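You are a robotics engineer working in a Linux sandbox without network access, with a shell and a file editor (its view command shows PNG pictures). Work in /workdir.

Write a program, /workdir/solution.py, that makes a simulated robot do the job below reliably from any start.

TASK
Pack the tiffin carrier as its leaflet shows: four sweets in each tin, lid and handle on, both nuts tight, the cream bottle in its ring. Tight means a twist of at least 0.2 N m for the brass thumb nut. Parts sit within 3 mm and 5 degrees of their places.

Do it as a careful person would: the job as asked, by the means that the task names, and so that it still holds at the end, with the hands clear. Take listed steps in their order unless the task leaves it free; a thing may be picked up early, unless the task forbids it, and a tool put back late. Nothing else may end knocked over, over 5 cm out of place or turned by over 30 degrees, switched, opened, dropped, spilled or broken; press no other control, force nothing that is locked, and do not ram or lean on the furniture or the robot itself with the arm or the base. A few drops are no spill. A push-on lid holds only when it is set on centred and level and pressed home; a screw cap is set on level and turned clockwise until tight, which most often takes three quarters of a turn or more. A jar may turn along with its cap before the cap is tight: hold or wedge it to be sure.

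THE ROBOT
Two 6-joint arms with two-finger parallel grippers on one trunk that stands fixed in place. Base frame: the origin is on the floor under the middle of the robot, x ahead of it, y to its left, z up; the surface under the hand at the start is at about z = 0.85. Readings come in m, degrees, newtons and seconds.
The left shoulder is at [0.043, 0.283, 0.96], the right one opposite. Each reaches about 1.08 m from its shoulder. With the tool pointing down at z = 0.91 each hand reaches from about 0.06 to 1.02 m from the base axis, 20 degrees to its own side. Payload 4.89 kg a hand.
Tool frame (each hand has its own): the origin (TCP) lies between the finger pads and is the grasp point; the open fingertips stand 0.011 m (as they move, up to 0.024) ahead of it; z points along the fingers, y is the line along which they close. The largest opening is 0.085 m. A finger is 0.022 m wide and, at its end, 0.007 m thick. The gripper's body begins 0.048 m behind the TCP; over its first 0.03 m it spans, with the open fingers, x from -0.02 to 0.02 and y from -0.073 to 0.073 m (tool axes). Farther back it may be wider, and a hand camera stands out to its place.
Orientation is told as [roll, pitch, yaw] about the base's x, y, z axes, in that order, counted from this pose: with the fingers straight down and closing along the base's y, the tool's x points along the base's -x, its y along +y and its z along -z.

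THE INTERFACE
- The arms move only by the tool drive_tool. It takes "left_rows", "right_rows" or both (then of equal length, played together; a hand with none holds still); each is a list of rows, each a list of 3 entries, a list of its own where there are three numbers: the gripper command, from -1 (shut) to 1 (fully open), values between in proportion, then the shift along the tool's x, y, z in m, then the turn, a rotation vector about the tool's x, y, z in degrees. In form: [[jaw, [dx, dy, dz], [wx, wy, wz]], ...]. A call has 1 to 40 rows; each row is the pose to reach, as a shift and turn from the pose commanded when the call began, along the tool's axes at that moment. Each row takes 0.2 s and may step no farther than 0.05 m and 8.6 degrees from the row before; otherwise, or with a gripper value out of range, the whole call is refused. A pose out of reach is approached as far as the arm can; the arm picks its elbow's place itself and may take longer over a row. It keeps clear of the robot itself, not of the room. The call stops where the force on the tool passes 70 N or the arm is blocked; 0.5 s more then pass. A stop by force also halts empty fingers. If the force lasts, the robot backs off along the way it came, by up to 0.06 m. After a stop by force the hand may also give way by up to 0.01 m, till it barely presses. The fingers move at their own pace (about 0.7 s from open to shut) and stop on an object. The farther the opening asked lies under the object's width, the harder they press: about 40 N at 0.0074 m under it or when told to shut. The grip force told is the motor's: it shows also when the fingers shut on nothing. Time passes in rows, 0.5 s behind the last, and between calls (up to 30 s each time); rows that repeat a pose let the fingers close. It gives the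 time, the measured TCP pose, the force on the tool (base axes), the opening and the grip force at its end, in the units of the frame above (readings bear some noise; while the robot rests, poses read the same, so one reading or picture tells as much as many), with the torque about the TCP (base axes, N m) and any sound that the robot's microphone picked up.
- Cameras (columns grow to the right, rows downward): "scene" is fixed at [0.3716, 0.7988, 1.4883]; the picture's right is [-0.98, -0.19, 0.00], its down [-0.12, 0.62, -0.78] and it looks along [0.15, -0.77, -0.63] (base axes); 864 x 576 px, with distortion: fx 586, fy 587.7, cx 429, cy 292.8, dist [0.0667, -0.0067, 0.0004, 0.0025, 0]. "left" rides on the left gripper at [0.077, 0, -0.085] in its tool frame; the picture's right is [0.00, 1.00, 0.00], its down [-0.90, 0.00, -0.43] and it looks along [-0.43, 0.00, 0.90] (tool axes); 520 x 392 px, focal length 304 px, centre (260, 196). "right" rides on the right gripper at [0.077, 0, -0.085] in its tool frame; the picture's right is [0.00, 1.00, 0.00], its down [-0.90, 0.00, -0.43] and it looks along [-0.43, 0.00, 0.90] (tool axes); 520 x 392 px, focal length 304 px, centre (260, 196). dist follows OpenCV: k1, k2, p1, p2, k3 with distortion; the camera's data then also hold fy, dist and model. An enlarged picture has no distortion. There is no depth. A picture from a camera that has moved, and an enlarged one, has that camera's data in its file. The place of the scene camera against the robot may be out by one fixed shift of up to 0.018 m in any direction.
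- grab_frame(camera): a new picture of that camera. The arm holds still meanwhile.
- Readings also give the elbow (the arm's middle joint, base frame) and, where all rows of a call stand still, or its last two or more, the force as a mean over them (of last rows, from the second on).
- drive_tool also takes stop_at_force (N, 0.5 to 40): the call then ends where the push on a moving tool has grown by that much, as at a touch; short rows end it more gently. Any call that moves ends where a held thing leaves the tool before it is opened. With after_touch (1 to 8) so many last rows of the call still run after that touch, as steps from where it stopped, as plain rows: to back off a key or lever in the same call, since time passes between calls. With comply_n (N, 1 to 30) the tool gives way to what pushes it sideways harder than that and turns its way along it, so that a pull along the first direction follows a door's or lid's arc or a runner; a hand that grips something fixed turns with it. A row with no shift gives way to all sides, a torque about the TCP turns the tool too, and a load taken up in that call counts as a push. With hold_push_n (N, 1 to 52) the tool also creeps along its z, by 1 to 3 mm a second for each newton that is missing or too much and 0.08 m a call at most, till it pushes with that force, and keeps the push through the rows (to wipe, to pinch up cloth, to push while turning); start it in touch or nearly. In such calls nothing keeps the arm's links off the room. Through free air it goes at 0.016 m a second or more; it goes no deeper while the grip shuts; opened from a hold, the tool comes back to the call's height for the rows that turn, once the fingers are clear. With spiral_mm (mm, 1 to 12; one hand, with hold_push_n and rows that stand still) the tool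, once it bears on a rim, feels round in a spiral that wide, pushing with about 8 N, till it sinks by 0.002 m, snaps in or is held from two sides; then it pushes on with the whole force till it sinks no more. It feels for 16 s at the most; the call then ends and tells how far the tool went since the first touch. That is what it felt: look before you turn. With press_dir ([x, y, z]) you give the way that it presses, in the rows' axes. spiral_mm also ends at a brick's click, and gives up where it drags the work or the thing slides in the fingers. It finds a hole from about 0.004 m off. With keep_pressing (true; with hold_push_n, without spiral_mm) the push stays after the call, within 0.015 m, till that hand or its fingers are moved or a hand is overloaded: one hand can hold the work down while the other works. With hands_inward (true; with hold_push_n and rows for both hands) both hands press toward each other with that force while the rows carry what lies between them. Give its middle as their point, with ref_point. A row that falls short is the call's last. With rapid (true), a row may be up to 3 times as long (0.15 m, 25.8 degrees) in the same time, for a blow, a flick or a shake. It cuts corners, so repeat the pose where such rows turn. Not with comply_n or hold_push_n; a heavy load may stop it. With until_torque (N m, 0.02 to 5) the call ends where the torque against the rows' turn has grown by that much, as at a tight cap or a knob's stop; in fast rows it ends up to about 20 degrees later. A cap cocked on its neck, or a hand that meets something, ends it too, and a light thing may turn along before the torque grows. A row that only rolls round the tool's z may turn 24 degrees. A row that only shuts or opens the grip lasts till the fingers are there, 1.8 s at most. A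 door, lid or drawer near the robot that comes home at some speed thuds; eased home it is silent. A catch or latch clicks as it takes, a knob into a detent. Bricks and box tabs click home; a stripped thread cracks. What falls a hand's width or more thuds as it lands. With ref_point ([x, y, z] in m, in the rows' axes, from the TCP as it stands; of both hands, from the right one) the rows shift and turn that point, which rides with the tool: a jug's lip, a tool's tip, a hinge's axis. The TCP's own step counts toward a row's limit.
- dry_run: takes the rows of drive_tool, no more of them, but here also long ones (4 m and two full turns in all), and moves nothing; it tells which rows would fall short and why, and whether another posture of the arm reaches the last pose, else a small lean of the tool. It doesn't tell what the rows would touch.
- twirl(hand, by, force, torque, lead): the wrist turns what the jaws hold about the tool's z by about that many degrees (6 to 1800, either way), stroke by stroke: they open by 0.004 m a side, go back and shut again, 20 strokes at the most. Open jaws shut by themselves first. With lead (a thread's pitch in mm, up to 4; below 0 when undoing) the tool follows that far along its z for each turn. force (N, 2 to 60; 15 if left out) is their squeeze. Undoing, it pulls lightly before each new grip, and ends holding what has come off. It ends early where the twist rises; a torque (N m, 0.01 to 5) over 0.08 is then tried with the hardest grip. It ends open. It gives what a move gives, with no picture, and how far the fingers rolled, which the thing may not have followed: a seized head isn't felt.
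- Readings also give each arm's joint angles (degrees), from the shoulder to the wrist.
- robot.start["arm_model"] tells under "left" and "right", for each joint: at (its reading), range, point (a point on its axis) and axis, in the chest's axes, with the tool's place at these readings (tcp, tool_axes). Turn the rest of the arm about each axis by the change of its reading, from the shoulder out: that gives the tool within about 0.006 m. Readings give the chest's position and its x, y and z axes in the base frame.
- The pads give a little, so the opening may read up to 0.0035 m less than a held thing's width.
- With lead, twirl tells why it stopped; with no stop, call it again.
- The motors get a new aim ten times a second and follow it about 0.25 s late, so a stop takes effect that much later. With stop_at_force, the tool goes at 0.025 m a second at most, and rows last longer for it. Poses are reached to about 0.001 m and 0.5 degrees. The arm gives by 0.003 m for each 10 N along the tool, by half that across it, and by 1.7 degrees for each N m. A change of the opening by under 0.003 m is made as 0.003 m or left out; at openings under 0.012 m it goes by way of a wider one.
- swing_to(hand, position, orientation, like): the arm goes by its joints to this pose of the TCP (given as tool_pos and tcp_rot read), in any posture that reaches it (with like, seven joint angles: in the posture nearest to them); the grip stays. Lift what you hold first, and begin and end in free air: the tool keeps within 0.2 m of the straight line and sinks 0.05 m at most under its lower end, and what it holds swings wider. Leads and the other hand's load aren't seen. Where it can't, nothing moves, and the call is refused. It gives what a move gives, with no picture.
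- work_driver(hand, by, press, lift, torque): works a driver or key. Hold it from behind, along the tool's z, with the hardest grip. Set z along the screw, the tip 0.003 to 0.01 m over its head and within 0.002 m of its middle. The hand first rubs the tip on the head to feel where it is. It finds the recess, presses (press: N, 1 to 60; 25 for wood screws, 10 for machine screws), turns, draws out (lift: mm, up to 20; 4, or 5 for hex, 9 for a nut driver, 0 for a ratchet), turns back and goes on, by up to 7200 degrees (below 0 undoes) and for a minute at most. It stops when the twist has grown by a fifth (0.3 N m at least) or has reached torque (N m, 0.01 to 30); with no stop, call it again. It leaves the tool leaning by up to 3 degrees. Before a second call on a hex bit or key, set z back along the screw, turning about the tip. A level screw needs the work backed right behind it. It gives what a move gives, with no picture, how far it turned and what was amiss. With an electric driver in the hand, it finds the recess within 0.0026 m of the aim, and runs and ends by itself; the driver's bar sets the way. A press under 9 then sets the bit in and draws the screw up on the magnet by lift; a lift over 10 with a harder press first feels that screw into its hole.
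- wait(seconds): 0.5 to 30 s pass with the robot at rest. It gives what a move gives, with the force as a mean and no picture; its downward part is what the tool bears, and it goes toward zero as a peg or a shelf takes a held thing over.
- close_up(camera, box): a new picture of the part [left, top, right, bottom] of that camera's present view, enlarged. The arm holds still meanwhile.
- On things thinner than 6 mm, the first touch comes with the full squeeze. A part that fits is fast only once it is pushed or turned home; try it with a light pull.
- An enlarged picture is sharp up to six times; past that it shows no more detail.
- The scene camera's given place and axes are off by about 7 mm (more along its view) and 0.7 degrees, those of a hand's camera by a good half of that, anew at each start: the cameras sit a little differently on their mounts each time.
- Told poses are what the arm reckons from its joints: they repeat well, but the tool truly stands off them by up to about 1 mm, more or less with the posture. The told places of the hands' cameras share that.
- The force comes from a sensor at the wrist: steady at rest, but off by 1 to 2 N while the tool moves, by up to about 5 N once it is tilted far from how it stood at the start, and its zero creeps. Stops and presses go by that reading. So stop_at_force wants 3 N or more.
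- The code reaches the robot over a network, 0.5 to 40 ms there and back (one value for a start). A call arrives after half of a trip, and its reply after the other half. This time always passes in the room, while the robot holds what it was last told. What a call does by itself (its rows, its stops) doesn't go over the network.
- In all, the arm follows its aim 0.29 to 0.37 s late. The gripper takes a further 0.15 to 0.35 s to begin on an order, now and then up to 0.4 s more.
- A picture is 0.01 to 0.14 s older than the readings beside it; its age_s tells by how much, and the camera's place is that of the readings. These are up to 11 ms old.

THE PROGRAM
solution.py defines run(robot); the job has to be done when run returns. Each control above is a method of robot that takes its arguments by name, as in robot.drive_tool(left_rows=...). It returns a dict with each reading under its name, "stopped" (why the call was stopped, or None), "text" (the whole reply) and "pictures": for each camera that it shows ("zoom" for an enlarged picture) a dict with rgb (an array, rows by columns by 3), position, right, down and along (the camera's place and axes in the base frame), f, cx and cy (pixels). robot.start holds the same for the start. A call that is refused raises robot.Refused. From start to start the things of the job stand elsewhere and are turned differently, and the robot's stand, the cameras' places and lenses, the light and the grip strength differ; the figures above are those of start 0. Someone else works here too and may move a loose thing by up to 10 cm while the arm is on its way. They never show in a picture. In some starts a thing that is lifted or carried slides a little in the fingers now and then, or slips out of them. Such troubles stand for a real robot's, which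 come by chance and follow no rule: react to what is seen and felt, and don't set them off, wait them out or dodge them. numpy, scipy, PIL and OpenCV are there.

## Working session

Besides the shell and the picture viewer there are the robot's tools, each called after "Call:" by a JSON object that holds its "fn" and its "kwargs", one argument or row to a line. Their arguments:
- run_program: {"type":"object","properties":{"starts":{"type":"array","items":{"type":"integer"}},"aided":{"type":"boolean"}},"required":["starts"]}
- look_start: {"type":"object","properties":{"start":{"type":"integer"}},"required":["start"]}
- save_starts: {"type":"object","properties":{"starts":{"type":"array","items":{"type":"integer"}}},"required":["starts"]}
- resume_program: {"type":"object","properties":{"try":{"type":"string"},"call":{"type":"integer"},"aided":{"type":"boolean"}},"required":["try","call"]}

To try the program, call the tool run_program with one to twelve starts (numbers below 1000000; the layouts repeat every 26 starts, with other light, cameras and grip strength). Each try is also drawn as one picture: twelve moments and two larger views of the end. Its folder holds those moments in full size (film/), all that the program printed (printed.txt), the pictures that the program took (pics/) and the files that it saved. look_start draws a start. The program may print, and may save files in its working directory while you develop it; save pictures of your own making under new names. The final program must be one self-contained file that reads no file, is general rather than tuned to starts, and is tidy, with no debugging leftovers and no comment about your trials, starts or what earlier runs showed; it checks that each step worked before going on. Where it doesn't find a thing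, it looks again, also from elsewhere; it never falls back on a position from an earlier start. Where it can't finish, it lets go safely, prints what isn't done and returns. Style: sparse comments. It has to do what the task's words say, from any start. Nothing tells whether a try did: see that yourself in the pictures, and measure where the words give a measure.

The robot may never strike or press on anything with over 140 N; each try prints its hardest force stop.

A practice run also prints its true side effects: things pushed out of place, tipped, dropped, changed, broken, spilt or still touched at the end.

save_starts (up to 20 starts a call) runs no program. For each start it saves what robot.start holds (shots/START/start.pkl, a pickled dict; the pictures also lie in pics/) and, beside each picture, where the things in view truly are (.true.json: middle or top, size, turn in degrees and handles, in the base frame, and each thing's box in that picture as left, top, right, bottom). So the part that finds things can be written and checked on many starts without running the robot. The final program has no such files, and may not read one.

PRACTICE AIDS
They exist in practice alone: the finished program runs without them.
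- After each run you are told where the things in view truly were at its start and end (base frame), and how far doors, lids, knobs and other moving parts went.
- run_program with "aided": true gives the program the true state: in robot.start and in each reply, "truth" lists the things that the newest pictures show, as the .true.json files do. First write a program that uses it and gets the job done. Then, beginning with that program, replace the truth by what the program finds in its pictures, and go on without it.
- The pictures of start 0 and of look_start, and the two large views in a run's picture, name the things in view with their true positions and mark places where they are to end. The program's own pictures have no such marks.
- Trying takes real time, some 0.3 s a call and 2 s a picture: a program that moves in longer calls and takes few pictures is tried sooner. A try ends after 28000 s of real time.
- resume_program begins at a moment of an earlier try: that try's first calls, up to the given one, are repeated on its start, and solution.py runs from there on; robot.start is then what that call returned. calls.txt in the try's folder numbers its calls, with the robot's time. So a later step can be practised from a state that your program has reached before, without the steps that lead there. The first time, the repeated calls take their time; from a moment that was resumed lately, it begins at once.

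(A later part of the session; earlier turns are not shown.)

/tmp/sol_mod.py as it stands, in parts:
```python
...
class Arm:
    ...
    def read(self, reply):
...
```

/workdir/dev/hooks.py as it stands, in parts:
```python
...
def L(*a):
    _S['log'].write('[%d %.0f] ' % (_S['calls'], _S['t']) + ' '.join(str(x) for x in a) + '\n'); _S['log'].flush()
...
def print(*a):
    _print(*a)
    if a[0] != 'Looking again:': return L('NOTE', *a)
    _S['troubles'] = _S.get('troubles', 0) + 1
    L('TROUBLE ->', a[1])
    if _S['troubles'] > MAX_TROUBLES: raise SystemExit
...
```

View /workdir/runs/036_start186/film.png

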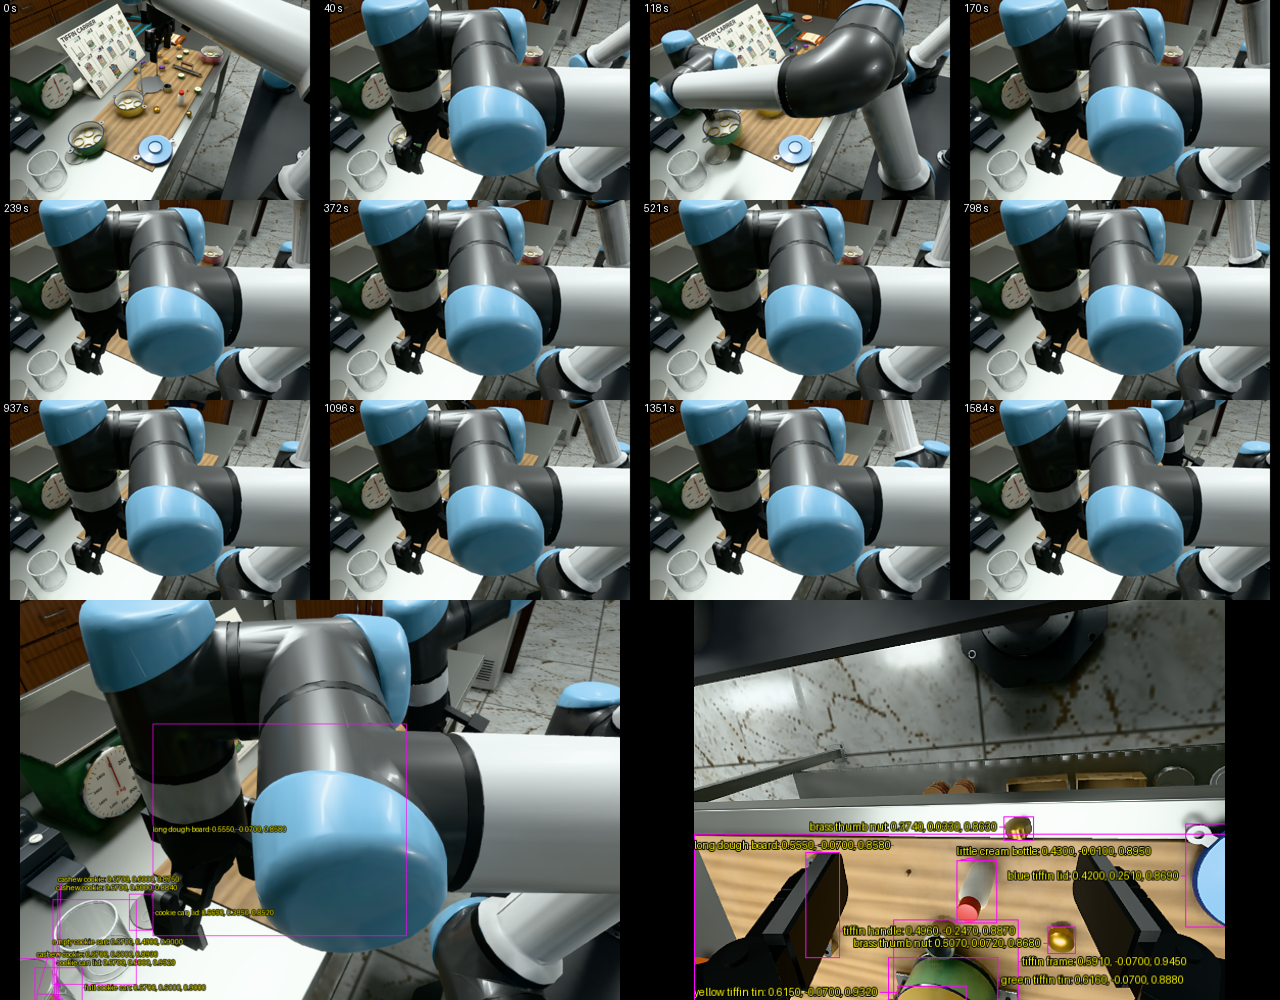

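```bash
cd /workdir/dev; cat > t51.py <<'E'
import sys; sys.argv=['x','033']
from grips import *
for kind in ('coconut pudding','flower dumpling'):
    R=[r for r in rows if r['kind']==kind and r['grip'][0]>30.4]
    print(kind,len(R), collections.Counter(r['grip'][0] for r in R))
    for lo,hi in ((-1,.05),(.05,.15),(.15,.25),(.25,.45),(.45,.75),(.75,1.2),(1.2,9)):
        for fl in (0,1):
            Q=[r for r in R if lo<r['grip'][2]<=hi and bool(r['flick'])==fl]
            if Q: print('  sq',lo,hi,'flick',fl,'n',len(Q),'slip',[(r['run'][:3]+r['run'][9:],r['slip']) for r in Q if r['slip']],'later sq mean %.2f'%np.mean([x[4] for r in Q for x in r['reg']] or [0]))
R=[r for r in rows if r['kind']=='golden yolk sweet']
print('golden',len(R),[(r['run'][:3]+r['run'][9:],r['slip'],r['grip']) for r in R if r['slip']])
E
python3 t51.py; python3 soft3.py 031 2>/dev/null | tail -22; python3 soft3.py 032 2>/dev/null | tail -12; cat soft2.py; python3 soft2.py 030 | tail -30
```

```text
coconut pudding 90 Counter({30.9: 46, 30.6: 44})
  sq -1 0.05 flick 0 n 3 slip [] later sq mean 0.53
  sq -1 0.05 flick 1 n 5 slip [('035170', 1), ('036188', 1), ('036200', 1)] later sq mean 0.43
  sq 0.05 0.15 flick 0 n 3 slip [('035163', 1)] later sq mean 0.40
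  sq 0.05 0.15 flick 1 n 4 slip [('035163', 1), ('036179', 2), ('036194', 1)] later sq mean 0.35
  sq 0.15 0.25 flick 0 n 4 slip [] later sq mean 0.40
  sq 0.15 0.25 flick 1 n 1 slip [] later sq mean 0.07
  sq 0.25 0.45 flick 0 n 7 slip [] later sq mean 0.62
  sq 0.25 0.45 flick 1 n 5 slip [] later sq mean 0.38
  sq 0.45 0.75 flick 0 n 12 slip [] later sq mean 0.63
  sq 0.45 0.75 flick 1 n 7 slip [] later sq mean 0.54
  sq 0.75 1.2 flick 0 n 24 slip [] later sq mean 0.81
  sq 1.2 9 flick 0 n 14 slip [] later sq mean 1.50
  sq 1.2 9 flick 1 n 1 slip [] later sq mean 2.20
flower dumpling 87 Counter({30.9: 53, 30.8: 33, 30.6: 1})
  sq -1 0.05 flick 0 n 3 slip [] later sq mean 0.39
  sq 0.05 0.15 flick 0 n 8 slip [('036179', 1), ('036186', 2)] later sq mean 0.44
  sq 0.05 0.15 flick 1 n 3 slip [('036179', 1)] later sq mean 0.45
  sq 0.15 0.25 flick 0 n 4 slip [] later sq mean 0.48
  sq 0.15 0.25 flick 1 n 1 slip [] later sq mean 0.37
  sq 0.25 0.45 flick 0 n 8 slip [] later sq mean 0.44
  sq 0.45 0.75 flick 0 n 15 slip [] later sq mean 0.70
  sq 0.45 0.75 flick 1 n 6 slip [] later sq mean 0.52
  sq 0.75 1.2 flick 0 n 20 slip [] later sq mean 0.77
  sq 0.75 1.2 flick 1 n 3 slip [] later sq mean 0.60
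  sq 1.2 9 flick 0 n 14 slip [] later sq mean 1.52
  sq 1.2 9 flick 1 n 2 slip [] later sq mean 1.54
golden 80 [('036194', 1, (30.9, 32.9, 3.3))]
('coc', '30.7') 18 bad 5 w [34. 31. 31.] sd [0.4 0.5 0.5] sq [0.1 0.7 0.7] slide [-0.2  0.5  1.3]
('coc', '31.2') 14 bad 1 w [34.6 31.5 31.5] sd [0.4 0.5 0.5] sq [0.1 0.5 0.6] slide [-1.   0.3  0.8]
('coc', '31.6') 18 bad 3 w [35.  31.8 31.8] sd [0.3 0.2 0.2] sq [0.  0.6 0.4] slide [-1.4  0.4  0.8]
('coc', '32.0') 15 bad 3 w [35.4 32.1 32.1] sd [0.3 0.3 0.3] sq [0.  0.4 0.3] slide [-0.6  0.   0.7]
('flo', '30.7') 11 bad 5 w [34.2 30.9 30.8] sd [0.4 0.4 0.4] sq [0.  0.8 0.8] slide [-0.8 -0.4  0.6]
('flo', '31.2') 13 bad 4 w [34.7 31.5 31.5] sd [0.4 0.2 0.2] sq [0.1 0.6 0.4] slide [-0.   0.2  0.8]
('flo', '31.6') 11 bad 3 w [34.9 31.8 31.8] sd [0.1 0.5 0.5] sq [0.1 0.3 0.5] slide [-0.6  0.2  1.8]
('flo', '32.0') 6 bad 0 w [35.6 32.2 32.2] sd [0.2 0.3 0.3] sq [0.1 0.4 0.3] slide [-0.4 -0.2  3.1]
('gol', '30.7') 4 bad 0 w [33.9 32.4 32.4] sd [0.3 0.3 0.3] sq [0.1 2.2 2.5] slide [-1.  -0.6  1. ]
('gol', '31.2') 3 bad 0 w [34.3 32.3 32.3] sd [0.4 0.4 0.4] sq [0.  1.9 1.8] slide [-0.3  0.8  1.3]
('gol', '31.6') 4 bad 0 w [35.  32.2 32.2] sd [0.1 0.3 0.3] sq [0.  0.7 0.6] slide [-0.5 -0.2  0.5]
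('gol', '32.0') 4 bad 1 w [35.2 32.3 32.3] sd [0.4 0.4 0.4] sq [0.  0.8 1. ] slide [-0.6  0.3  0.7]
import re,glob,sys,collections,numpy as np
T=collections.defaultdict(list)
for f in sorted(glob.glob('/workdir/runs/%s*/log.txt'%sys.argv[1])):
    last=None;k=0
    for l in open(f):
        if 'NOTE trial' in l:
            w=l.split()[4:]; k=k+1 if w[1]==last else 0; last=w[1]
            T[w[0],w[2]].append(w[3:])
            if '!' in l: print(f.split('/')[3],k,*w)
        elif 'NOTE' in l: print(l.strip())
for k in sorted(T):
    ok=[r for r in T[k] if '!' not in ''.join(r)]
    a=np.array([[[float(x) for x in s.split('/')] for s in r] for r in ok])
    print(k,len(T[k]),'flick',len(T[k])-len(ok),'w',a[...,0].mean(0).round(1),'sd',a[...,0].std(0).round(1),'sq',a[...,1].mean(0).round(1))
030_start103 0 coc 3 d1 t0 I ask 29.4 !29.4/0.3 z1069 {'centre': [0.606, -0.272, 0.868], 'size': [0.033, 0.033, 0.02], 'tilt': 0}
030_start103 0 flo 1 d1 t0 A ask 30.0 !30.4/0.1 {'centre': [0.743, -0.255, 0.871], 'size': [0.033, 0.033, 0.026], 'tilt': 0}
030_start103 0 coc 0 d0 t0 F ask 29.4 30.1/1.2 r 30.4/1.4 r !30.7/0.0 r 30.1/1.3 r 29.4/0.4 r !29.1/0.4 {'centre': [0.611, -0.163, 0.868], 'size': [0.033, 0.033, 0.02], 'tilt': 0}
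030_start107 0 coc 2 d2 t24 B ask 27.4 !29.3/2.9 {'centre': [0.481, -0.186, 0.865], 'size': [0.033, 0.033, 0.02], 'tilt': 26}
030_start107 1 flo 2 d1 t0 A ask 30.0 !30.4/0.5 {'centre': [0.807, -0.179, 0.871], 'size': [0.033, 0.033, 0.026], 'tilt': 0}Traceback (most recent call last):
  File "/workdir/dev/soft2.py", line 13, in <module>
    a=np.array([[[float(x) for x in s.split('/')] for s in r] for r in ok])
                  ~~~~~^^^
ValueError: could not convert string to float: 't0'
```

```bash
cd /workdir/dev; cat > t52.py <<'E'
import re,glob,numpy as np,collections
D=collections.defaultdict(list)
for f in sorted(glob.glob('/workdir/runs/03[3-9]*/log.txt')):
    for l in open(f,errors='replace'):
        m=re.search(r'\[(\d+) \d+\]  guess check_sweets (.*?) \(.* t([\d.]+) y.*moved \[(.*)\] score ([\d.]+)',l)
        if m and float(m[5])>0.25:
            mv=[float(x) for x in m[4].split()]
            D[m[2]].append((np.hypot(*mv[:2]),float(m[3]),mv[2],float(m[5]),f.split('/')[3],m[1]))
for k,v in D.items():
    a=np.array([x[:4] for x in v]); print(k,len(a)); print(np.percentile(a,[1,10,50,90,99,100],axis=0).round(1).T)
    print([(x[4],x[5],round(x[0],1),x[1],x[3]) for x in v if (x[0]>2.5 or x[1]>5) and x[3]>0.36])
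sq=collections.Counter()
for f in sorted(glob.glob('/workdir/runs/03[3-9]*/log.txt')):
    for l in open(f,errors='replace'):
        m=re.search(r'grip \w+ asked 38.0 width ([\d.]+) squeeze ([-\d.]+)',l)
        if m: sq[m[2]]+=1
print(sq)
E
python3 t52.py; cat ../src/10_shapes.py | sed -n 1,193p
```

```text
coconut pudding 189
[[ 0.1  0.2  0.6  1.5  3.3  3.5]
 [ 0.5  0.9  2.3  4.6  5.2  5.7]
 [-1.8 -1.5 -1.1 -0.2  0.3  0.5]
 [ 0.4  0.5  0.5  0.6  0.7  0.7]]
[('035_start163', '436', np.float64(3.3), 3.8, 0.44), ('035_start163', '555', np.float64(3.4), 3.8, 0.45), ('035_start163', '555', np.float64(3.5), 2.3, 0.4), ('035_start170', '331', np.float64(0.6), 5.2, 0.45), ('036_start179', '366', np.float64(0.5), 5.3, 0.52), ('036_start179', '414', np.float64(0.6), 5.7, 0.51), ('036_start194', '256', np.float64(0.0), 5.1, 0.61), ('036_start194', '421', np.float64(0.1), 5.1, 0.59), ('036_start199', '256', np.float64(0.4), 5.1, 0.63), ('036_start199', '283', np.float64(0.2), 5.1, 0.63)]
golden yolk sweet 180
[[ 0.1  0.2  0.7  1.5  1.8  2.8]
 [ 0.2  0.8  2.2  3.3  4.   4.3]
 [-2.  -1.5 -0.9 -0.2  0.5  0.6]
 [ 0.4  0.4  0.5  0.5  0.5  0.6]]
[('035_start172', '447', np.float64(2.8), 2.6, 0.42)]
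flower dumpling 176
[[ 0.1  0.2  0.5  1.7  2.6  4. ]
 [ 0.4  1.1  2.3  3.6  5.4  5.8]
 [-2.1 -1.7 -0.6  0.1  0.4  0.8]
 [ 0.4  0.5  0.5  0.6  0.6  0.6]]
[('035_start171', '776', np.float64(2.6), 2.3, 0.51), ('035_start171', '776', np.float64(0.5), 5.1, 0.53), ('035_start172', '545', np.float64(2.7), 5.8, 0.51), ('036_start179', '638', np.float64(0.5), 5.5, 0.56), ('036_start179', '667', np.float64(0.6), 5.3, 0.55), ('036_start186', '534', np.float64(4.0), 1.1, 0.44), ('036_start186', '1511', np.float64(0.2), 5.3, 0.47)]
Counter({'0.1': 233, '0.0': 197, '0.2': 24})

# ---------------------------------------------------------------- shapes (millimetres, from each thing's own base)

EDGE_CUES = ('any', 'blue', 'gold', 'steel', 'dark')


def curve(points, tangent, normal, cue, foot=0, radius=0):
    table = np.zeros((len(points), 12))
    table[:, :3], table[:, 3:6], table[:, 6:9] = points * MM, tangent, normal
    table[:, 9:] = EDGE_CUES.index(cue), foot * MM, radius * MM
    return table


def circle(centre, radius, count, cue='any', side=1, foot=0, span=(0, 360)):
    """A level edge; its cue colour lies inside (side 1) or outside (side -1). A wall reaches foot below it."""
    angle = np.radians(span[0] + (np.arange(count) + 0.5) / count * (span[1] - span[0]))
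    radial = np.column_stack([np.cos(angle), np.sin(angle), 0 * angle])
    return curve(vec(*centre) + radius * radial, np.cross(UP, radial), side * radial, cue, foot)


def line(a, b, count, normal, cue='any', radius=0):
    a, b = vec(*a), vec(*b)
    return curve(a + (np.arange(count)[:, None] + 0.5) / count * (b - a), unit(b - a), normal, cue, radius=radius)


def bar(a, b, count, radius, cue='any'):
    return np.vstack([line(a, b, count, (0, 0, 0), cue, side * radius) for side in (1, -1)])


def both_ends(*curves):
    half = np.vstack(curves)
    other = half.copy()
    other[:, [0, 1, 3, 4, 6, 7]] *= -1
    return np.vstack([half, other])


class Outline:
    """The edges of a large part. hides tells which points the part itself covers."""

    def __init__(self, *curves, hides=None):
        self.table, self.hides = np.vstack(curves), hides

    def edges(self, eye):
        points, tangent, normal = self.table[:, :3], self.table[:, 3:6], self.table[:, 6:9]
        cue, foot, radius = self.table[:, 9:].T
        across = unit(np.cross(tangent, eye - points))
        wall_shows = ((eye - points) * normal).sum(1) > 0
        points = points + radius[:, None] * across - (foot * wall_shows)[:, None] * UP
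        normal = normal + np.sign(radius)[:, None] * across
        shown = np.ones(len(points), bool) if self.hides is None else ~self.hides(points, eye)
        return points, tangent, normal, cue.astype(int), shown


def crossing(points, eye, z):
    return points + (eye - points) * ((z - points[:, 2]) / (eye[2] - points[:, 2]))[:, None]


def tin_hides(points, eye):
    at_rim = norm(crossing(points, eye, 48 * MM)[:, :2])
    return (points[:, 2] < 40 * MM) & np.where(points[:, 2] < 20 * MM, at_rim > 57 * MM, at_rim < 64 * MM)


def handle_hides(points, eye):
    at_grip = crossing(points, eye, 50 * MM)
    return (points[:, 2] < 30 * MM) & (abs(at_grip[:, 0]) < 36 * MM) & (abs(at_grip[:, 1]) < 11 * MM)


def lugs(z, radius=9.0):
    return both_ends(circle((75, 0, z), 4, 16), circle((75, 0, z), radius, 16, span=(-120, 120)))


def tin_outline(slots):
    rings = [circle((x, y, 13.8), r, 20, 'gold', side, 5) for x, y in slots for r, side in ((18.8, 1), (16.6, -1))]
    return Outline(TIN_RIM, lugs(38.2), *rings, hides=tin_hides)


def rods_outline(low, sides):
    return Outline(*(bar((75 * side, 0, low), (75 * side, 0, 173), 16, 3) for side in sides),
                   *(circle((75 * side, 0, 174.5), 2.6, 12) for side in sides))


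ROD, ROD_TOP, NUT_SEAT, PITCH = 75 * MM, 175 * MM, 162.4 * MM, 1 * MM
SLOTS = [(x, y) for y in (-24.5, 24.5) for x in (24.5, -24.5)]
TIN_RIM = np.vstack([circle((0, 0, 46.7), 62.3, 72, 'blue'), circle((0, 0, 46.8), 59.5, 72, 'blue', -1)])
TIN = tin_outline(SLOTS)
TIN_LUGS, LID_LUGS = Outline(lugs(38.2), hides=tin_hides), Outline(lugs(9.5))
LID = Outline(circle((0, 0, 7.8), 62.4, 60, 'blue'), circle((0, 0, 9.7), 59.1, 48, 'dark', -1),
              circle((0, 0, 19.8), 24.9, 28, 'dark'), circle((0, 0, 19.8), 22.5, 28, 'dark', -1), lugs(9.5))
HANDLE = Outline(lugs(16.2, 9.6), bar((-29, 0, 51), (29, 0, 51), 8, 7.9),
                 both_ends(line((-68, 8.9, 15.7), (68, 8.9, 15.7), 14, (0, 1, 0)),
                           line((32.8, -4, 15.7), (32.8, 4, 15.7), 8, (1, 0, 0)),
                           line((30, -4, 56), (30, 4, 56), 8, (-1, 0, 0), 'steel')), hides=handle_hides)
HANDLE_ON_LID = Outline(HANDLE.table, circle((0, 0, -1.7), 62.4, 60, 'blue'), hides=handle_hides)
BOTTLE_RING = np.vstack([circle((0, 92.3, 25.7), 20.2, 24), circle((0, 92.3, 25.7), 16.3, 24)])
FRAME = Outline(both_ends(circle((0, 0, 6), 63, 30, span=(12, 168)), line((63, 11.5, 6), (86, 11.5, 6), 6, (0, 1, 0)),
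                          line((63, -11.5, 6), (86, -11.5, 6), 6, (0, -1, 0)), line((86.5, -10, 6), (86.5, 10, 6), 6, (1, 0, 0))),
                BOTTLE_RING)
BOARD_HALF = vec(165, 400) * MM
BOARD_EDGE = Outline(both_ends(line((165, -400, 0), (165, 400, 0), 80, (1, 0, 0), 'gold'),
                               line((-165, 400, 0), (165, 400, 0), 40, (0, 1, 0), 'gold')))


class Lathe:
    """A small round part, given by its profile (radius, height) from the bottom up. Its origin is its middle.

    Of the profile's corners, rims show wherever they are seen and brows only in outline, as do the faces in walls."""

    def __init__(self, profile, rims, brows, walls):
        self.profile = np.array(profile) * MM
        self.height, self.radius = self.profile[-1, 1], self.profile[:, 0].max()
        self.profile[:, 1] -= self.height / 2
        self.rims, self.brows, self.walls, self.strain = rims, brows, walls, np.eye(3)
        self.slope = unit(np.diff(self.profile, axis=0))
        self.core = np.maximum.accumulate(self.profile[:, 1]) * 0.95, self.profile[:, 0]
        spread = [self.face(k, np.arange(16) * np.pi / 8, np.tile([0.35, 0.7], 8)) for k in range(len(self.slope))]
        points, normal = np.array(spread).transpose(1, 0, 2, 3)
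        self.samples = points, normal, norm(points[..., :2]) * norm(np.diff(self.profile, axis=0))[:, None] / MM ** 2

    def face(self, k, angle, share):
        """Points on face k, with their outward normals."""
        r, z = (self.profile[k] + np.outer(share + 0 * angle, self.profile[k + 1] - self.profile[k])).T
        radial = np.column_stack([np.cos(angle), np.sin(angle), 0 * angle])
        return r[:, None] * radial + z[:, None] * UP, self.slope[k, 1] * radial - self.slope[k, 0] * UP

    def edges(self, eye):
        parts = []
        for k in self.rims + self.brows:
            angle = np.linspace(0, 2 * np.pi, int(self.profile[k, 0] / MM * 2), endpoint=False)
            (points, upper), (_, lower) = self.face(k, angle, 0), self.face(k - 1, angle, 1)
            above, below = (((eye - points) * normal).sum(1) > 0 for normal in (upper, lower))
            parts.append((points, unit(np.cross(UP, points)), above | below if k in self.rims else above ^ below))
        for k in self.walls:
            (r, z), (dr, dz) = self.profile[k], self.slope[k]
            graze = (dz * r + dr * (eye[2] - z)) / (dz * norm(eye[:2]) + 1e-9)
            count = int(norm(self.profile[k + 1] - self.profile[k]) / MM / 3 * min(norm(unit(eye)[:2]) + 0.2, 1)) + 1
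            angle = np.radians(bearing(eye)) + np.arccos(np.clip(graze, -1, 1)) * np.repeat([1, -1], count)
            points = self.face(k, angle, np.tile((np.arange(count) + 0.5) / count, 2))[0]
            parts.append((points, dr * unit(points * LEVEL) + dz * UP, np.full(2 * count, abs(graze) < 0.85)))
        points, tangent, shown = map(np.concatenate, zip(*parts))
        shown &= ~self.hides(points, eye)
        points, tangent = points @ self.strain, tangent @ self.strain
        return points, tangent, unit(np.cross(tangent, eye - points)), np.zeros(len(points), int), shown

    def hides(self, points, eye):
        ray = points + unit(eye - points) * vec(2, 5, 9, 14).reshape((-1,) + (1,) * points.ndim) * MM
        return (norm(ray[..., :2]) < np.interp(ray[..., 2], *self.core, 0, 0) - MM).any(0)

    def skin(self, eye):
        """Points on each face, with the area that each stands for as seen from eye."""
        points, normal, area = self.samples
        return points @ self.strain, np.maximum((unit(eye - points) * normal).sum(-1), 0) * area * ~self.hides(points, eye)

    def depth(self, axis):
        """How far the part reaches below its middle when its axis stands so."""
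        return np.max(self.profile[:, 0] * norm(axis[:2]) - self.profile[:, 1] * axis[2])


SWEET = Lathe([(0, 0), (14.7, 2), (16.5, 19), (11, 24.5), (0, 26)], rims=[1, 2], brows=[], walls=[1, 2])
PUDDING = Lathe([(0, 0), (14.7, 2), (16.7, 19), (15.5, 18), (0, 20)], rims=[1, 3], brows=[], walls=[1])
NUT = Lathe([(0, 0), (3.1, 0), (7.9, 0), (7.9, 4.6), (13.6, 4.6), (13.6, 15), (7.5, 18.5), (0, 20)],
            rims=[1, 2, 4, 5], brows=[6], walls=[2, 4, 5])
BOTTLE = Lathe([(0, 0), (15, 0), (15, 50), (10.25, 61.5), (10.25, 73), (0, 73)], rims=[1, 4], brows=[], walls=[1, 3])

ROUND = Outline(circle((0, 0, 15), 14, 24), circle((0, 0, 17), 16.5, 24))


def spaced(low, high, step=5):
    return np.linspace(low, high, int(abs(high - low) / step) + 2)


def turned(profile, x=0, y=0):
    """Points on the surface that a profile (radius, height) sweeps about an upright axis."""
    rings = [a + share * (b - a) for a, b in zip(np.array(profile[:-1]), np.array(profile[1:]))
             for share in np.linspace(0, 1, int(norm(b - a) / 5) + 2)]
    return MM * np.array([(x + r * np.cos(a), y + r * np.sin(a), z) for r, z in rings
                          for a in np.linspace(0, 2 * np.pi, int(1.5 * r) + 4, endpoint=False)])


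def block(*ranges, step=5):
    return MM * np.array(list(itertools.product(*(spaced(*span, step) for span in ranges))))


def lug_solids(low, high):
    return [turned([(9.5, low), (9.5, high), (4, high)], x) for x in (75, -75)]


TIN_SOLIDS = [np.vstack([turned([(62.4, 0), (62.4, 48), (59.5, 48), (59.5, 14)])]
                        + [turned([(18.8, 13.8), (16.6, 13.8)], x, y) for x, y in SLOTS])] + lug_solids(35, 38.2)
LID_SOLIDS = [turned([(62.4, 0), (62.4, 9.7), (25, 9.7)]), turned([(25, 9.7), (25, 19.8), (0, 19.8)])] + lug_solids(6, 9.5)
HANDLE_SOLIDS = [block((-68, 68), (-9, 9), (12, 16)), block((-33, 33), (-8, 8), (43, 58)),
                 block((31, 33), (-7, 7), (16, 43)), block((-33, -31), (-7, 7), (16, 43))] + lug_solids(0, 16.2)
FRAME_SOLIDS = [turned([(63, 0), (63, 6)]), turned([(20.2, 0), (20.2, 25.7), (16.3, 25.7)], 0, 92.3),
                turned([(3, 6), (3, 175)], 75), turned([(3, 6), (3, 175)], -75)]
```

```bash
cd /workdir; Q=1 python3 dev/lg.py 035_start163 380 640 | cut -c1-170; python3 - <<'E'
import cv2,glob,numpy as np
r='runs/035_start163/'
fs=sorted(glob.glob(r+'ov_0436_*check_sw*'))[:3]+sorted(glob.glob(r+'ov_044*inspect*'))[:1]+sorted(glob.glob(r+'ov_0555_*check_sw*'))[:4]
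print(fs)
ims=[cv2.imread(f) for f in fs]
rows=[];row=[]
for im in ims:
    if sum(i.shape[1] for i in row)+im.shape[1]>1600: rows.append(row);row=[]
    row.append(im)
rows.append(row);rows=[np.hstack(x) for x in rows];w=max(x.shape[1] for x in rows)
cv2.imwrite('pics/m1.png',np.vstack([np.pad(x,((0,0),(0,w-x.shape[1]),(0,0))) for x in rows]))
E
```

```text
   405 survey coc 55 54 52 | gol 49 47/27 47 46 | flo 56 50 49 44 | thu 53 52 | cre 62 | yel 100 | pin 100 | lid 100 | han 100
405/307s coconu: icoc.58 r(500,-228 t0) .75 .68 .36 .41 T4. c1.5/2 c3.3/4
436/376s coconu: icoc.45 icoc.45 r(640,-47 t0) .45 .01
   456 TROUBLE -> the coconut pudding has slipped
     .00 ASIDE
   550 survey coc 54 51 | gol 48 44 43/27 42 26/88 | flo 53 52 52 44 | thu 56 47 | cre 61 | yel 100 | pin 100 | lid 100 | han 100
     c1.5/1 c3.4/4 c2.1/4 c3.5/2
555/473s coconu: icoc.45 icoc.47 r(640,-47 t0) g30.4/0.5 .43 .25 .67 ASIDE
612/560s coconu: icoc.54 r(577,-172 t0) g30.8/0.7 .73 .71 .49 .44
['runs/035_start163/ov_0436_0052_check_sweets.jpg', 'runs/035_start163/ov_0436_0053_check_sweets.jpg', 'runs/035_start163/ov_0436_0054_check_sweets.jpg', 'runs/035_start163/ov_0442_0058_inspect.jpg', 'runs/035_start163/ov_0555_0066_check_sweets.jpg', 'runs/035_start163/ov_0555_0067_check_sweets.jpg', 'runs/035_start163/ov_0555_0068_check_sweets.jpg', 'runs/035_start163/ov_0555_0069_check_sweets.jpg']
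```

View /workdir/pics/m1.png

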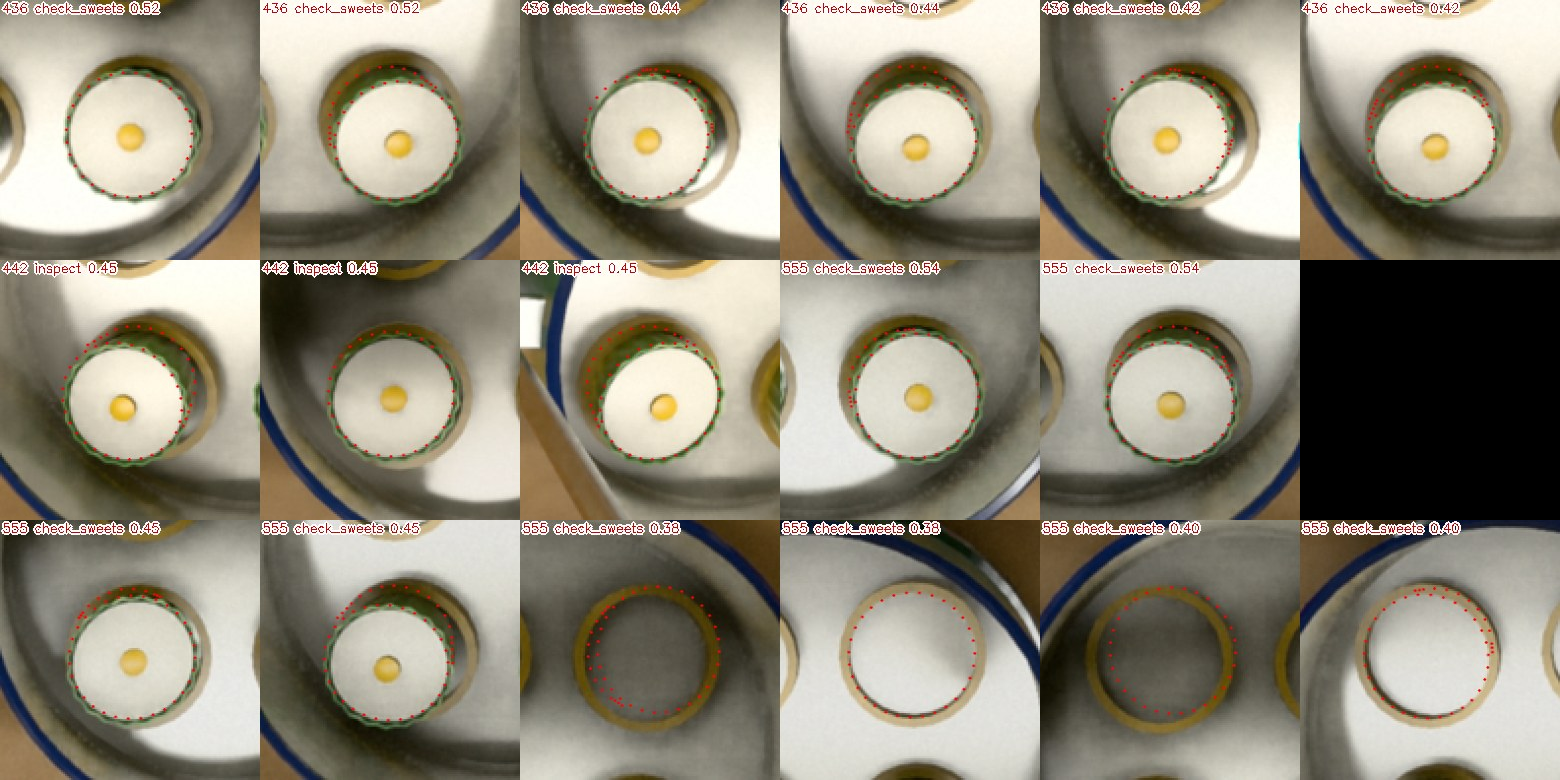

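```bash
cd /workdir; python3 - <<'E'
import re,glob
for f in sorted(glob.glob('runs/02[6-9]*/log.txt')+glob.glob('runs/03[3-9]*/log.txt')):
    out=[];since=[]
    for l in open(f,errors='replace'):
        if '] seek ' in l: since=[]
        if '] regard_load' in l: since.append(1)
        m=re.search(r'\[(\d+) \d+\] TROUBLE -> the (.*)',l)
        if m: out.append(f"{m[1]}:{m[2].replace('is no longer there','gone').replace('has slipped','SLIP%d'%len(since)).replace('was not found where it can be taken','NF')[:28]}")
    print(f.split('/')[1][:3],f.split('/')[1][9:],'; '.join(out[:5]), '...'*(len(out)>5))
E
```

```text
026 56 384:thumb nut gone; 528:next part NF; 641:thumb nut gone; 754:thumb nut gone; 869:thumb nut gone 
026 58 382:right arm did not arrive (st; 607:carrier is not where it was; 747:carrier is not where it was; 906:carrier is not where it was; 1047:nuts are not tight 
026 60 338:thumb nut gone; 574:carrier is not where it was; 671:carrier is not where it was; 769:carrier is not where it was; 868:carrier is not where it was 
026 64  
027 65 229:coconut pudding gone 
027 66 274:coconut pudding gone; 1078:next part NF 
027 69 206:coconut pudding gone 
027 70 733:thumb nut gone; 1037:next part NF 
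027 73 144:left arm did not arrive (sto; 642:right arm did not arrive (st; 793:carrier is not where it was; 1084:nut does not go on the rod 
027 75 482:flower dumpling gone 
029 102 919:nuts are not tight 
029 103 291:yellow tin gone; 398:left arm did not arrive (sto; 594:right arm did not arrive (st 
029 104 311:coconut pudding SLIP0; 888:carrier is not where it was 
029 105  
029 106  
029 107  
029 113 215:right arm did not arrive (st; 750:flower dumpling SLIP1; 860:next part NF; 966:next part NF; 1072:flower dumpling SLIP0 
029 114 759:thumb nut SLIP0; 937:nut is not on its rod 
033 130 334:left arm did not arrive (sto 
033 135  
033 140 549:nuts are not tight 
033 149 585:nuts are not tight; 841:nuts are not tight 
034 130 475:golden yolk sweet gone 
034 135 193:right arm did not arrive (st; 447:golden yolk sweet gone 
034 140 335:golden yolk sweet gone; 786:left arm did not arrive (sto 
034 149 779:right arm did not arrive (st 
035 163 179:coconut pudding SLIP0; 314:coconut pudding gone; 456:coconut pudding SLIP0 
035 167 570:right arm did not arrive (st 
035 170 177:coconut pudding SLIP0 
035 171 235:coconut pudding gone 
035 172  
035 176  
035 178 763:thumb nut SLIP0 
035 179 174:green tin sticks on the rods 
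036 179 241:coconut pudding SLIP1; 683:flower dumpling SLIP0; 796:flower dumpling SLIP0; 912:flower dumpling SLIP0; 1025:flower dumpling SLIP0 ...
036 186 574:flower dumpling SLIP1; 838:next part NF; 988:next part NF; 1130:next part NF; 1279:next part NF ...
036 188 179:coconut pudding SLIP0; 346:coconut pudding SLIP0; 457:coconut pudding SLIP0; 568:coconut pudding SLIP0; 676:coconut pudding SLIP0 ...
036 190  
036 194 289:coconut pudding SLIP0; 551:right arm did not arrive (st 
036 195 146:green tin gone; 694:right arm did not arrive (st 
036 199 474:flower dumpling gone; 787:right arm did not arrive (st; 1238:right arm did not arrive (st 
036 200 175:coconut pudding gone; 345:coconut pudding SLIP0 
```

```bash
cd /workdir; python3 - <<'E'
import re,glob
for f in sorted(glob.glob('runs/02[6-9]*/log.txt')+glob.glob('runs/03[3-9]*/log.txt')):
    since=0;kind=None;L=open(f,errors='replace').read().split('\n')
    for i,l in enumerate(L):
        m=re.search(r'\] seek (\w+) (.*?) \((\S+) (\S+) (\S+) ',l)
        if m: since=0;kind=m[2];at=m[3],m[4],m[5]
        if '] regard_load' in l: since+=1
        m=re.search(r'\[(\d+) \d+\] TROUBLE -> the (.*did not arrive.*)',l)
        if m:
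            nxt=[re.search(r'seek \w+ (.*?) hold',x)[1] for x in L[i:] if '] seek ' in x][:1]
            print(f.split('/')[1][:3],f.split('/')[1][9:],m[1],kind,'from',*at,'regards',since,'|',re.sub(r'.*stopped in ','',m[2])[:45],'| next',nxt)
E
```

```text
026 58 382 thumb nut from 478.4 90.1 868.0 regards 1 | row 7 (right hand): the held thing left the t | next ['thumb nut (476.9 137.1 867.5 t179.6 y0.0)']
027 73 144 green tin from 687.1 379.4 858.0 regards 0 | row 4 (left hand): the held thing left the to | next ['green tin (679.5 379.8 857.9 t4.3 y81.5)']
027 73 642 flower dumpling from 693.8 -231.4 870.4 regards 1 | row 1 (right hand): the held thing left the t | next ['flower dumpling (509.0 69.9 870.5 t0.2 y0.0)']
029 103 398 yellow tin from 673.1 248.1 858.1 regards 0 | row 5 (left hand): the held thing left the to | next ['yellow tin (672.8 245.7 858.1 t0.1 y-0.1)']
029 103 594 golden yolk sweet from 754.1 -361.2 870.4 regards 0 | row 5 (right hand): the held thing left the t | next ['golden yolk sweet (756.4 -132.6 870.7 t0.1 y0.0)']
029 113 215 coconut pudding from 815.9 -475.6 867.8 regards 0 | row 1 (right hand): the held thing left the t | next ['coconut pudding (568.3 -70.0 867.6 t0.1 y0.0)']
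033 130 334 thumb nut from 532.7 179.8 868.4 regards 0 | row 5 (left hand): the held thing left the to | next ['thumb nut (533.5 180.3 868.0 t0.1 y-0.0)']
034 135 193 coconut pudding from 515.6 -216.2 867.6 regards 1 | row 1 (right hand): the held thing left the t | next ['coconut pudding (488.8 10.3 867.6 t0.2 y0.0)']
034 140 786 lid from 430.2 380.7 858.5 regards 1 | row 13 (left hand): the held thing left the t | next ['lid (511.6 200.8 858.7 t0.2 y95.7)']
034 149 779 thumb nut from 540.0 -90.3 868.4 regards 0 | row 5 (right hand): the held thing left the t | next ['thumb nut (578.5 -105.6 867.9 t179.5 y-0.0)']
035 167 570 flower dumpling from 813.4 -57.7 870.5 regards 0 | row 5 (right hand): the held thing left the t | next ['flower dumpling (580.4 110.1 870.6 t0.1 y0.0)']
036 194 551 golden yolk sweet from 579.8 -163.8 870.6 regards 0 | row 5 (right hand): the held thing left the t | next ['golden yolk sweet (581.3 -164.6 870.6 t0.1 y0.0)']
036 195 694 flower dumpling from 707.6 -219.2 862.7 regards 1 | row 1 (right hand): the held thing left the t | next ['flower dumpling (469.9 169.5 870.6 t0.1 y0.0)']
036 199 787 thumb nut from 410.5 56.3 868.4 regards 0 | row 4 (right hand): the held thing left the t | next ['thumb nut (340.7 20.3 868.1 t0.1 y-0.0)']
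036 199 1238 thumb nut from 499.6 -0.5 871.7 regards 1 | row 13 (right hand): the held thing left the  | next ['thumb nut (553.6 -4.6 871.8 t84.8 y4.7)']
```

```bash
cd /workdir/dev; cat ed.py; cat hooks.py | sed -n 1,200p
```

```text
def sub(f,a,b):
    f='/workdir/'+f; s=open(f).read(); assert s.count(a)==1,(f,a,s.count(a)); open(f,'w').write(s.replace(a,b))
def between(f,a,b,new):
    f='/workdir/'+f; s=open(f).read(); i=s.index(a); j=s.index(b,i) if b else len(s); open(f,'w').write(s[:i]+new+s[j:])
HEAD,SHAPES,VISION,PARTS,ARM,CELL,JOB,HOOKS='src/00_head.py src/10_shapes.py src/20_vision.py src/25_parts.py src/30_arm.py src/40_cell.py src/50_job.py dev/hooks.py'.split()


# ---- development hooks
import pickle as _pk, base64 as _b64, zlib as _zl, io as _io, time as _time, traceback as _tb
_S = dict(calls=0, t=0.0, n=0, log=None, robot=None, truth={}, pic=0)
def L(*a):
    _S['log'].write('[%d %.0f] ' % (_S['calls'], _S['t']) + ' '.join(str(x) for x in a) + '\n'); _S['log'].flush()
def _f(p): return '(%s t%.1f y%.1f)' % (' '.join('%.1f' % v for v in p.p * 1e3), p.tilt, p.yaw)
_KINDS = {k.name: k for k in SMALL + TINS + [COVER, YOKE, BASE]}
class _P(_pk.Pickler):
    def persistent_id(self, o):
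        if o is _S['robot']: return 'robot'
        if isinstance(o, Kind): return o.name
        if isinstance(o, type) and o.__name__ in ('Packer', 'Arm', 'Carrier', 'Thing', 'Pose', 'Board', 'Hold'): return '#' + o.__name__
class _U(_pk.Unpickler):
    def persistent_load(self, i): return _S['robot'] if i == 'robot' else globals()[i[1:]] if i[0] == '#' else _KINDS[i]
def _plain(o):
    if isinstance(o, Kind): return ('K', o.name)
    if o is _S['robot']: return ('R',)
    if type(o).__name__ in ('Packer', 'Arm', 'Carrier', 'Thing', 'Pose', 'Board', 'Hold'): return ('O', type(o).__name__, _plain({k: v for k, v in o.__dict__.items() if k != 'other'}))
    if isinstance(o, collections.Counter): return ('C',)
    if isinstance(o, type): return ('V', None)
    if isinstance(o, dict): return ('D', [(k, _plain(v)) for k, v in o.items()])
    if isinstance(o, list): return ('L', [_plain(v) for v in o])
    if isinstance(o, np.ndarray): return ('A', o.tolist())
    return ('V', o.item() if isinstance(o, np.generic) else o)
def _rich(o):
    t = o[0]
    if t == 'K': return _KINDS[o[1]]
    if t == 'R': return _S['robot']
    if t == 'C': return collections.Counter()
    if t == 'O':
        x = object.__new__(globals()[o[1]]); x.__dict__.update(_rich(o[2])); return x
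    if t == 'D': return {k: _rich(v) for k, v in o[1]}
    if t == 'L': return [_rich(v) for v in o[1]]
    if t == 'A': return np.array(o[1])
    return o[1]
def _overlay(view, items, text):
    s = 260 / view.rgb.shape[0]
    im = cv2.resize(view.rgb, None, fx=s, fy=s, interpolation=cv2.INTER_AREA)
    c = cv2.resize(view.clear, im.shape[1::-1], interpolation=cv2.INTER_NEAREST)
    im[cv2.morphologyEx(c, cv2.MORPH_GRADIENT, np.ones((2, 2))) > 0] = (0, 255, 255)
    for shape, pose in items:
        P, T, N, cue, shown = shape.edges(pose.local(view.camera.p))
        for u in view.project(pose(P[shown])):
            if abs(u).max() < 3000: cv2.circle(im, tuple(np.round(((u + .5) * s - .5) * 16).astype(int)), 12, (255, 0, 0), -1, cv2.LINE_AA, 4)
    cv2.putText(im, text, (2, 12), 0, 0.42, (255, 255, 255), 3); cv2.putText(im, text, (2, 12), 0, 0.42, (200, 0, 0), 1)
    return im
def _save(views, items, tag):
    ims = [_overlay(v, items, '%d %s' % (_S['calls'], tag)) for v in views[:3]]
    _S['pic'] += 1
    cv2.imwrite('ov_%04d_%04d_%s.jpg' % (_S['calls'], _S['pic'], tag.split()[0]), np.hstack(ims)[..., ::-1], [1, 88])
def _truth(name, p):
    c = [t for t in _S['truth'].get('last', []) if name.split()[0] in t['name']]
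    if not c: return ''
    t = min(c, key=lambda t: norm(np.array(t['centre']) - p))
    return 'err %s tilt %s' % (((p - t['centre']) * 1e3).round(1), t['tilt'])
import sys as _sys
_fit, _bg = fit, best_guess
def fit(shape, start, views, *a, **k):
    pose, share = _fit(shape, start, views, *a, **k)
    names = [_sys._getframe(i).f_code.co_name for i in (1, 2, 3)]
    if 'fit_large' in names and a[1:] != ((1.5, 0.8),): return pose, share
    who = [n for n in names if n not in ('fit_large', '<listcomp>')][0]
    if who not in ('best_guess', '__init__'):
        L(' fit', who, _f(pose), 'moved', ((pose.p - start.p) * 1e3).round(1), '%.1f' % start.gap(pose)[1], 'share %.2f' % share)
        if who != 'find': _save(views, [(shape, pose)], '%s %.2f' % (who.strip('<>'), share))
    return pose, share
def best_guess(kind, guesses, views, *a, **k):
    th = _bg(kind, guesses, views, *a, **k)
    who = _sys._getframe(1).f_code.co_name
    if who != 'identify' and (who != 'check_sweets' or th.score > 0.12):
        L(' guess', who, kind.name, _f(th.pose), 'moved', ((th.pose.p - guesses[0][0].p) * 1e3).round(1), 'score %.2f' % th.score, _truth(kind.name, th.pose.p))
        _save([v.patch(th.pose.p, kind.radius + 0.014) for v in views], [(kind.shape, th.pose)], '%s %.2f' % (who, th.score))
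    return th
_id = identify
def identify(spot, views, *a, **k):
    th = _id(spot, views, *a, **k)
    who = _sys._getframe(1).f_code.co_name
    if who != 'find_small' or th.score > 0.15: L(' identify', who, th.kind.name, _f(th.pose), 'score %.2f' % th.score, _truth(th.kind.name, th.pose.p) if who != 'find_small' else '')
    if who != 'find_small': _save([v.patch(th.pose.p, th.kind.radius + 0.014) for v in views], [(th.kind.shape, th.pose)], '%s %.2f' % (who, th.score))
    return th
def _trace(cls, name, show=None):
    f = getattr(cls, name)
    def g(self, *a, **k):
        t0 = _time.process_time()
        try: r = f(self, *a, **k)
        except Trouble as e:
            L('trouble in', name, e); raise
        if show: L(name, show(self, r, *a, **k), 'cpu %.1f' % (_time.process_time() - t0))
        return r
    setattr(cls, name, g)
_trace(Arm, 'touch', lambda s, r, goal, **k: '%s %s left %s F %s T %s' % (s.side, r, ((s.pose.p - goal.p) * 1e3).round(1), s.force.round(1), s.torque.round(2)))
_trace(Arm, 'grip', lambda s, r, o: '%s asked %.1f width %.1f squeeze %.1f' % (s.side, o * 1e3, s.width * 1e3, s.squeeze))
_trace(Arm, 'regard_load', lambda s, r: '%s %s w %.1f sq %.1f' % (s.load.kind.name, _f(s.load.pose), s.width * 1e3, s.squeeze))
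_trace(Handler, 'seek', lambda s, r, *a: '%s %s %s hold %s yaw %.0f lean %s' % (r[0].side, r[1].kind.name, _f(r[1].pose), (r[2].pose.p * 1e3).round(0), *[np.round(v) for v in yaw_and_lean(r[2].pose.R)]))
_trace(Handler, 'set_aside', lambda s, r, arm: _f(s.loose[-1].pose))
_trace(Cell, 'survey', lambda s, r: ' | '.join('%s %s' % (k.name[:3], ' '.join('%.0f' % (t.score * 100) + ('/%.0f' % t.pose.tilt) * int(t.pose.tilt > 3) for t in sorted(s.loose, key=lambda t: -t.score) if t.kind is k and t.score > 0.2)) for k in _KINDS.values() if any(t.kind is k for t in s.loose)))
_trace(Cell, 'calibrate', lambda s, r, arm, tin: '%s %s %s' % (r, (arm.fix[:3] * 1e3).round(1), np.degrees(arm.fix[3:]).round(2)))
_adv = Packer.advance
def _advance(self):
    open('state_%04d.txt' % _S['calls'], 'w').write(_b64.b64encode(_zl.compress(_pk.dumps(_plain(self)))).decode())
    L('=== STEP', self.next_step()[0].name)
    _S['n'] += 1
    if STOP_AT and STOP_AT(self) or _S['n'] > MAX_STEPS: raise SystemExit
    return _adv(self)
Packer.advance = _advance
_print = print
def print(*a):
    _print(*a)
    if a[0] != 'Looking again:': return L('NOTE', *a)
    _S['troubles'] = _S.get('troubles', 0) + 1
    L('TROUBLE ->', a[1])
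    if _S['troubles'] > MAX_TROUBLES: raise SystemExit
_run = run
def run(robot):
    _S['robot'] = robot; _S['log'] = open('log.txt', 'w'); _S['calls'] = CALL0
    def note(r):
        if 'time' in r: _S['t'] = r['time']
        if r.get('truth') is not None and r.get('pictures'): _S['truth']['last'] = r['truth'] if isinstance(r['truth'], list) else r['truth']['things']
        return r
    for nm in ('grab_frame', 'close_up', 'drive_tool', 'wait', 'twirl', 'swing_to', 'dry_run', 'work_driver'):
        def wrapf(f, nm=nm):
            def g(**k):
                _S['calls'] += 1
                r = note(f(**k))
                if nm == 'dry_run' and 'fall short' in r['text']: L('dry', r['text'][:130])
                if nm == 'twirl': L('twirl', k['by'], k['torque'], 'rolled', r.get('fingers rolled'), 'strokes', r.get('strokes'), r['stopped'], [(x, r[x]) for x in r if 'sound' in x])
                elif r.get('stopped') and 'stop_at_force' not in k or VERBOSE(k): L(nm, 'stopped:', r.get('stopped'), '|', ' ; '.join(x for x in r['text'].split('\n') if not any(w in x for w in ('joint', 'elbow', 'chest', 'time:', ('left_' if 'right_rows' in k or k.get('hand') == 'right' else 'right_')))) if nm == 'twirl' or VERBOSE(k) else '')
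                return r
            return g
        setattr(robot, nm, wrapf(getattr(robot, nm)))
    if STATE:
        state = _rich(_pk.loads(_zl.decompress(_b64.b64decode(STATE))))
        def init(self, robot): self.misses = collections.Counter(); self.__dict__.update(state.__dict__); self.refused = robot.Refused; self.arms[0].other, self.arms[1].other = self.arms[::-1]
        Packer.__init__ = init; Packer.prepare = lambda self: None
        sv = Packer.survey
        def once(self): Packer.survey = sv
        Packer.survey = once
    try: (EXPERIMENT or _run)(robot)
    except SystemExit: L('exit')
    except Exception:
        L(_tb.format_exc()); print(_tb.format_exc()[-600:])
    L('END')
MAX_STEPS = 45; MAX_TROUBLES = 0; STOP_AT = None; STATE = None; CALL0 = 0; EXPERIMENT = None
def VERBOSE(k): return any(key in k for key in ('until_torque', 'hold_push_n', 'comply_n'))
```

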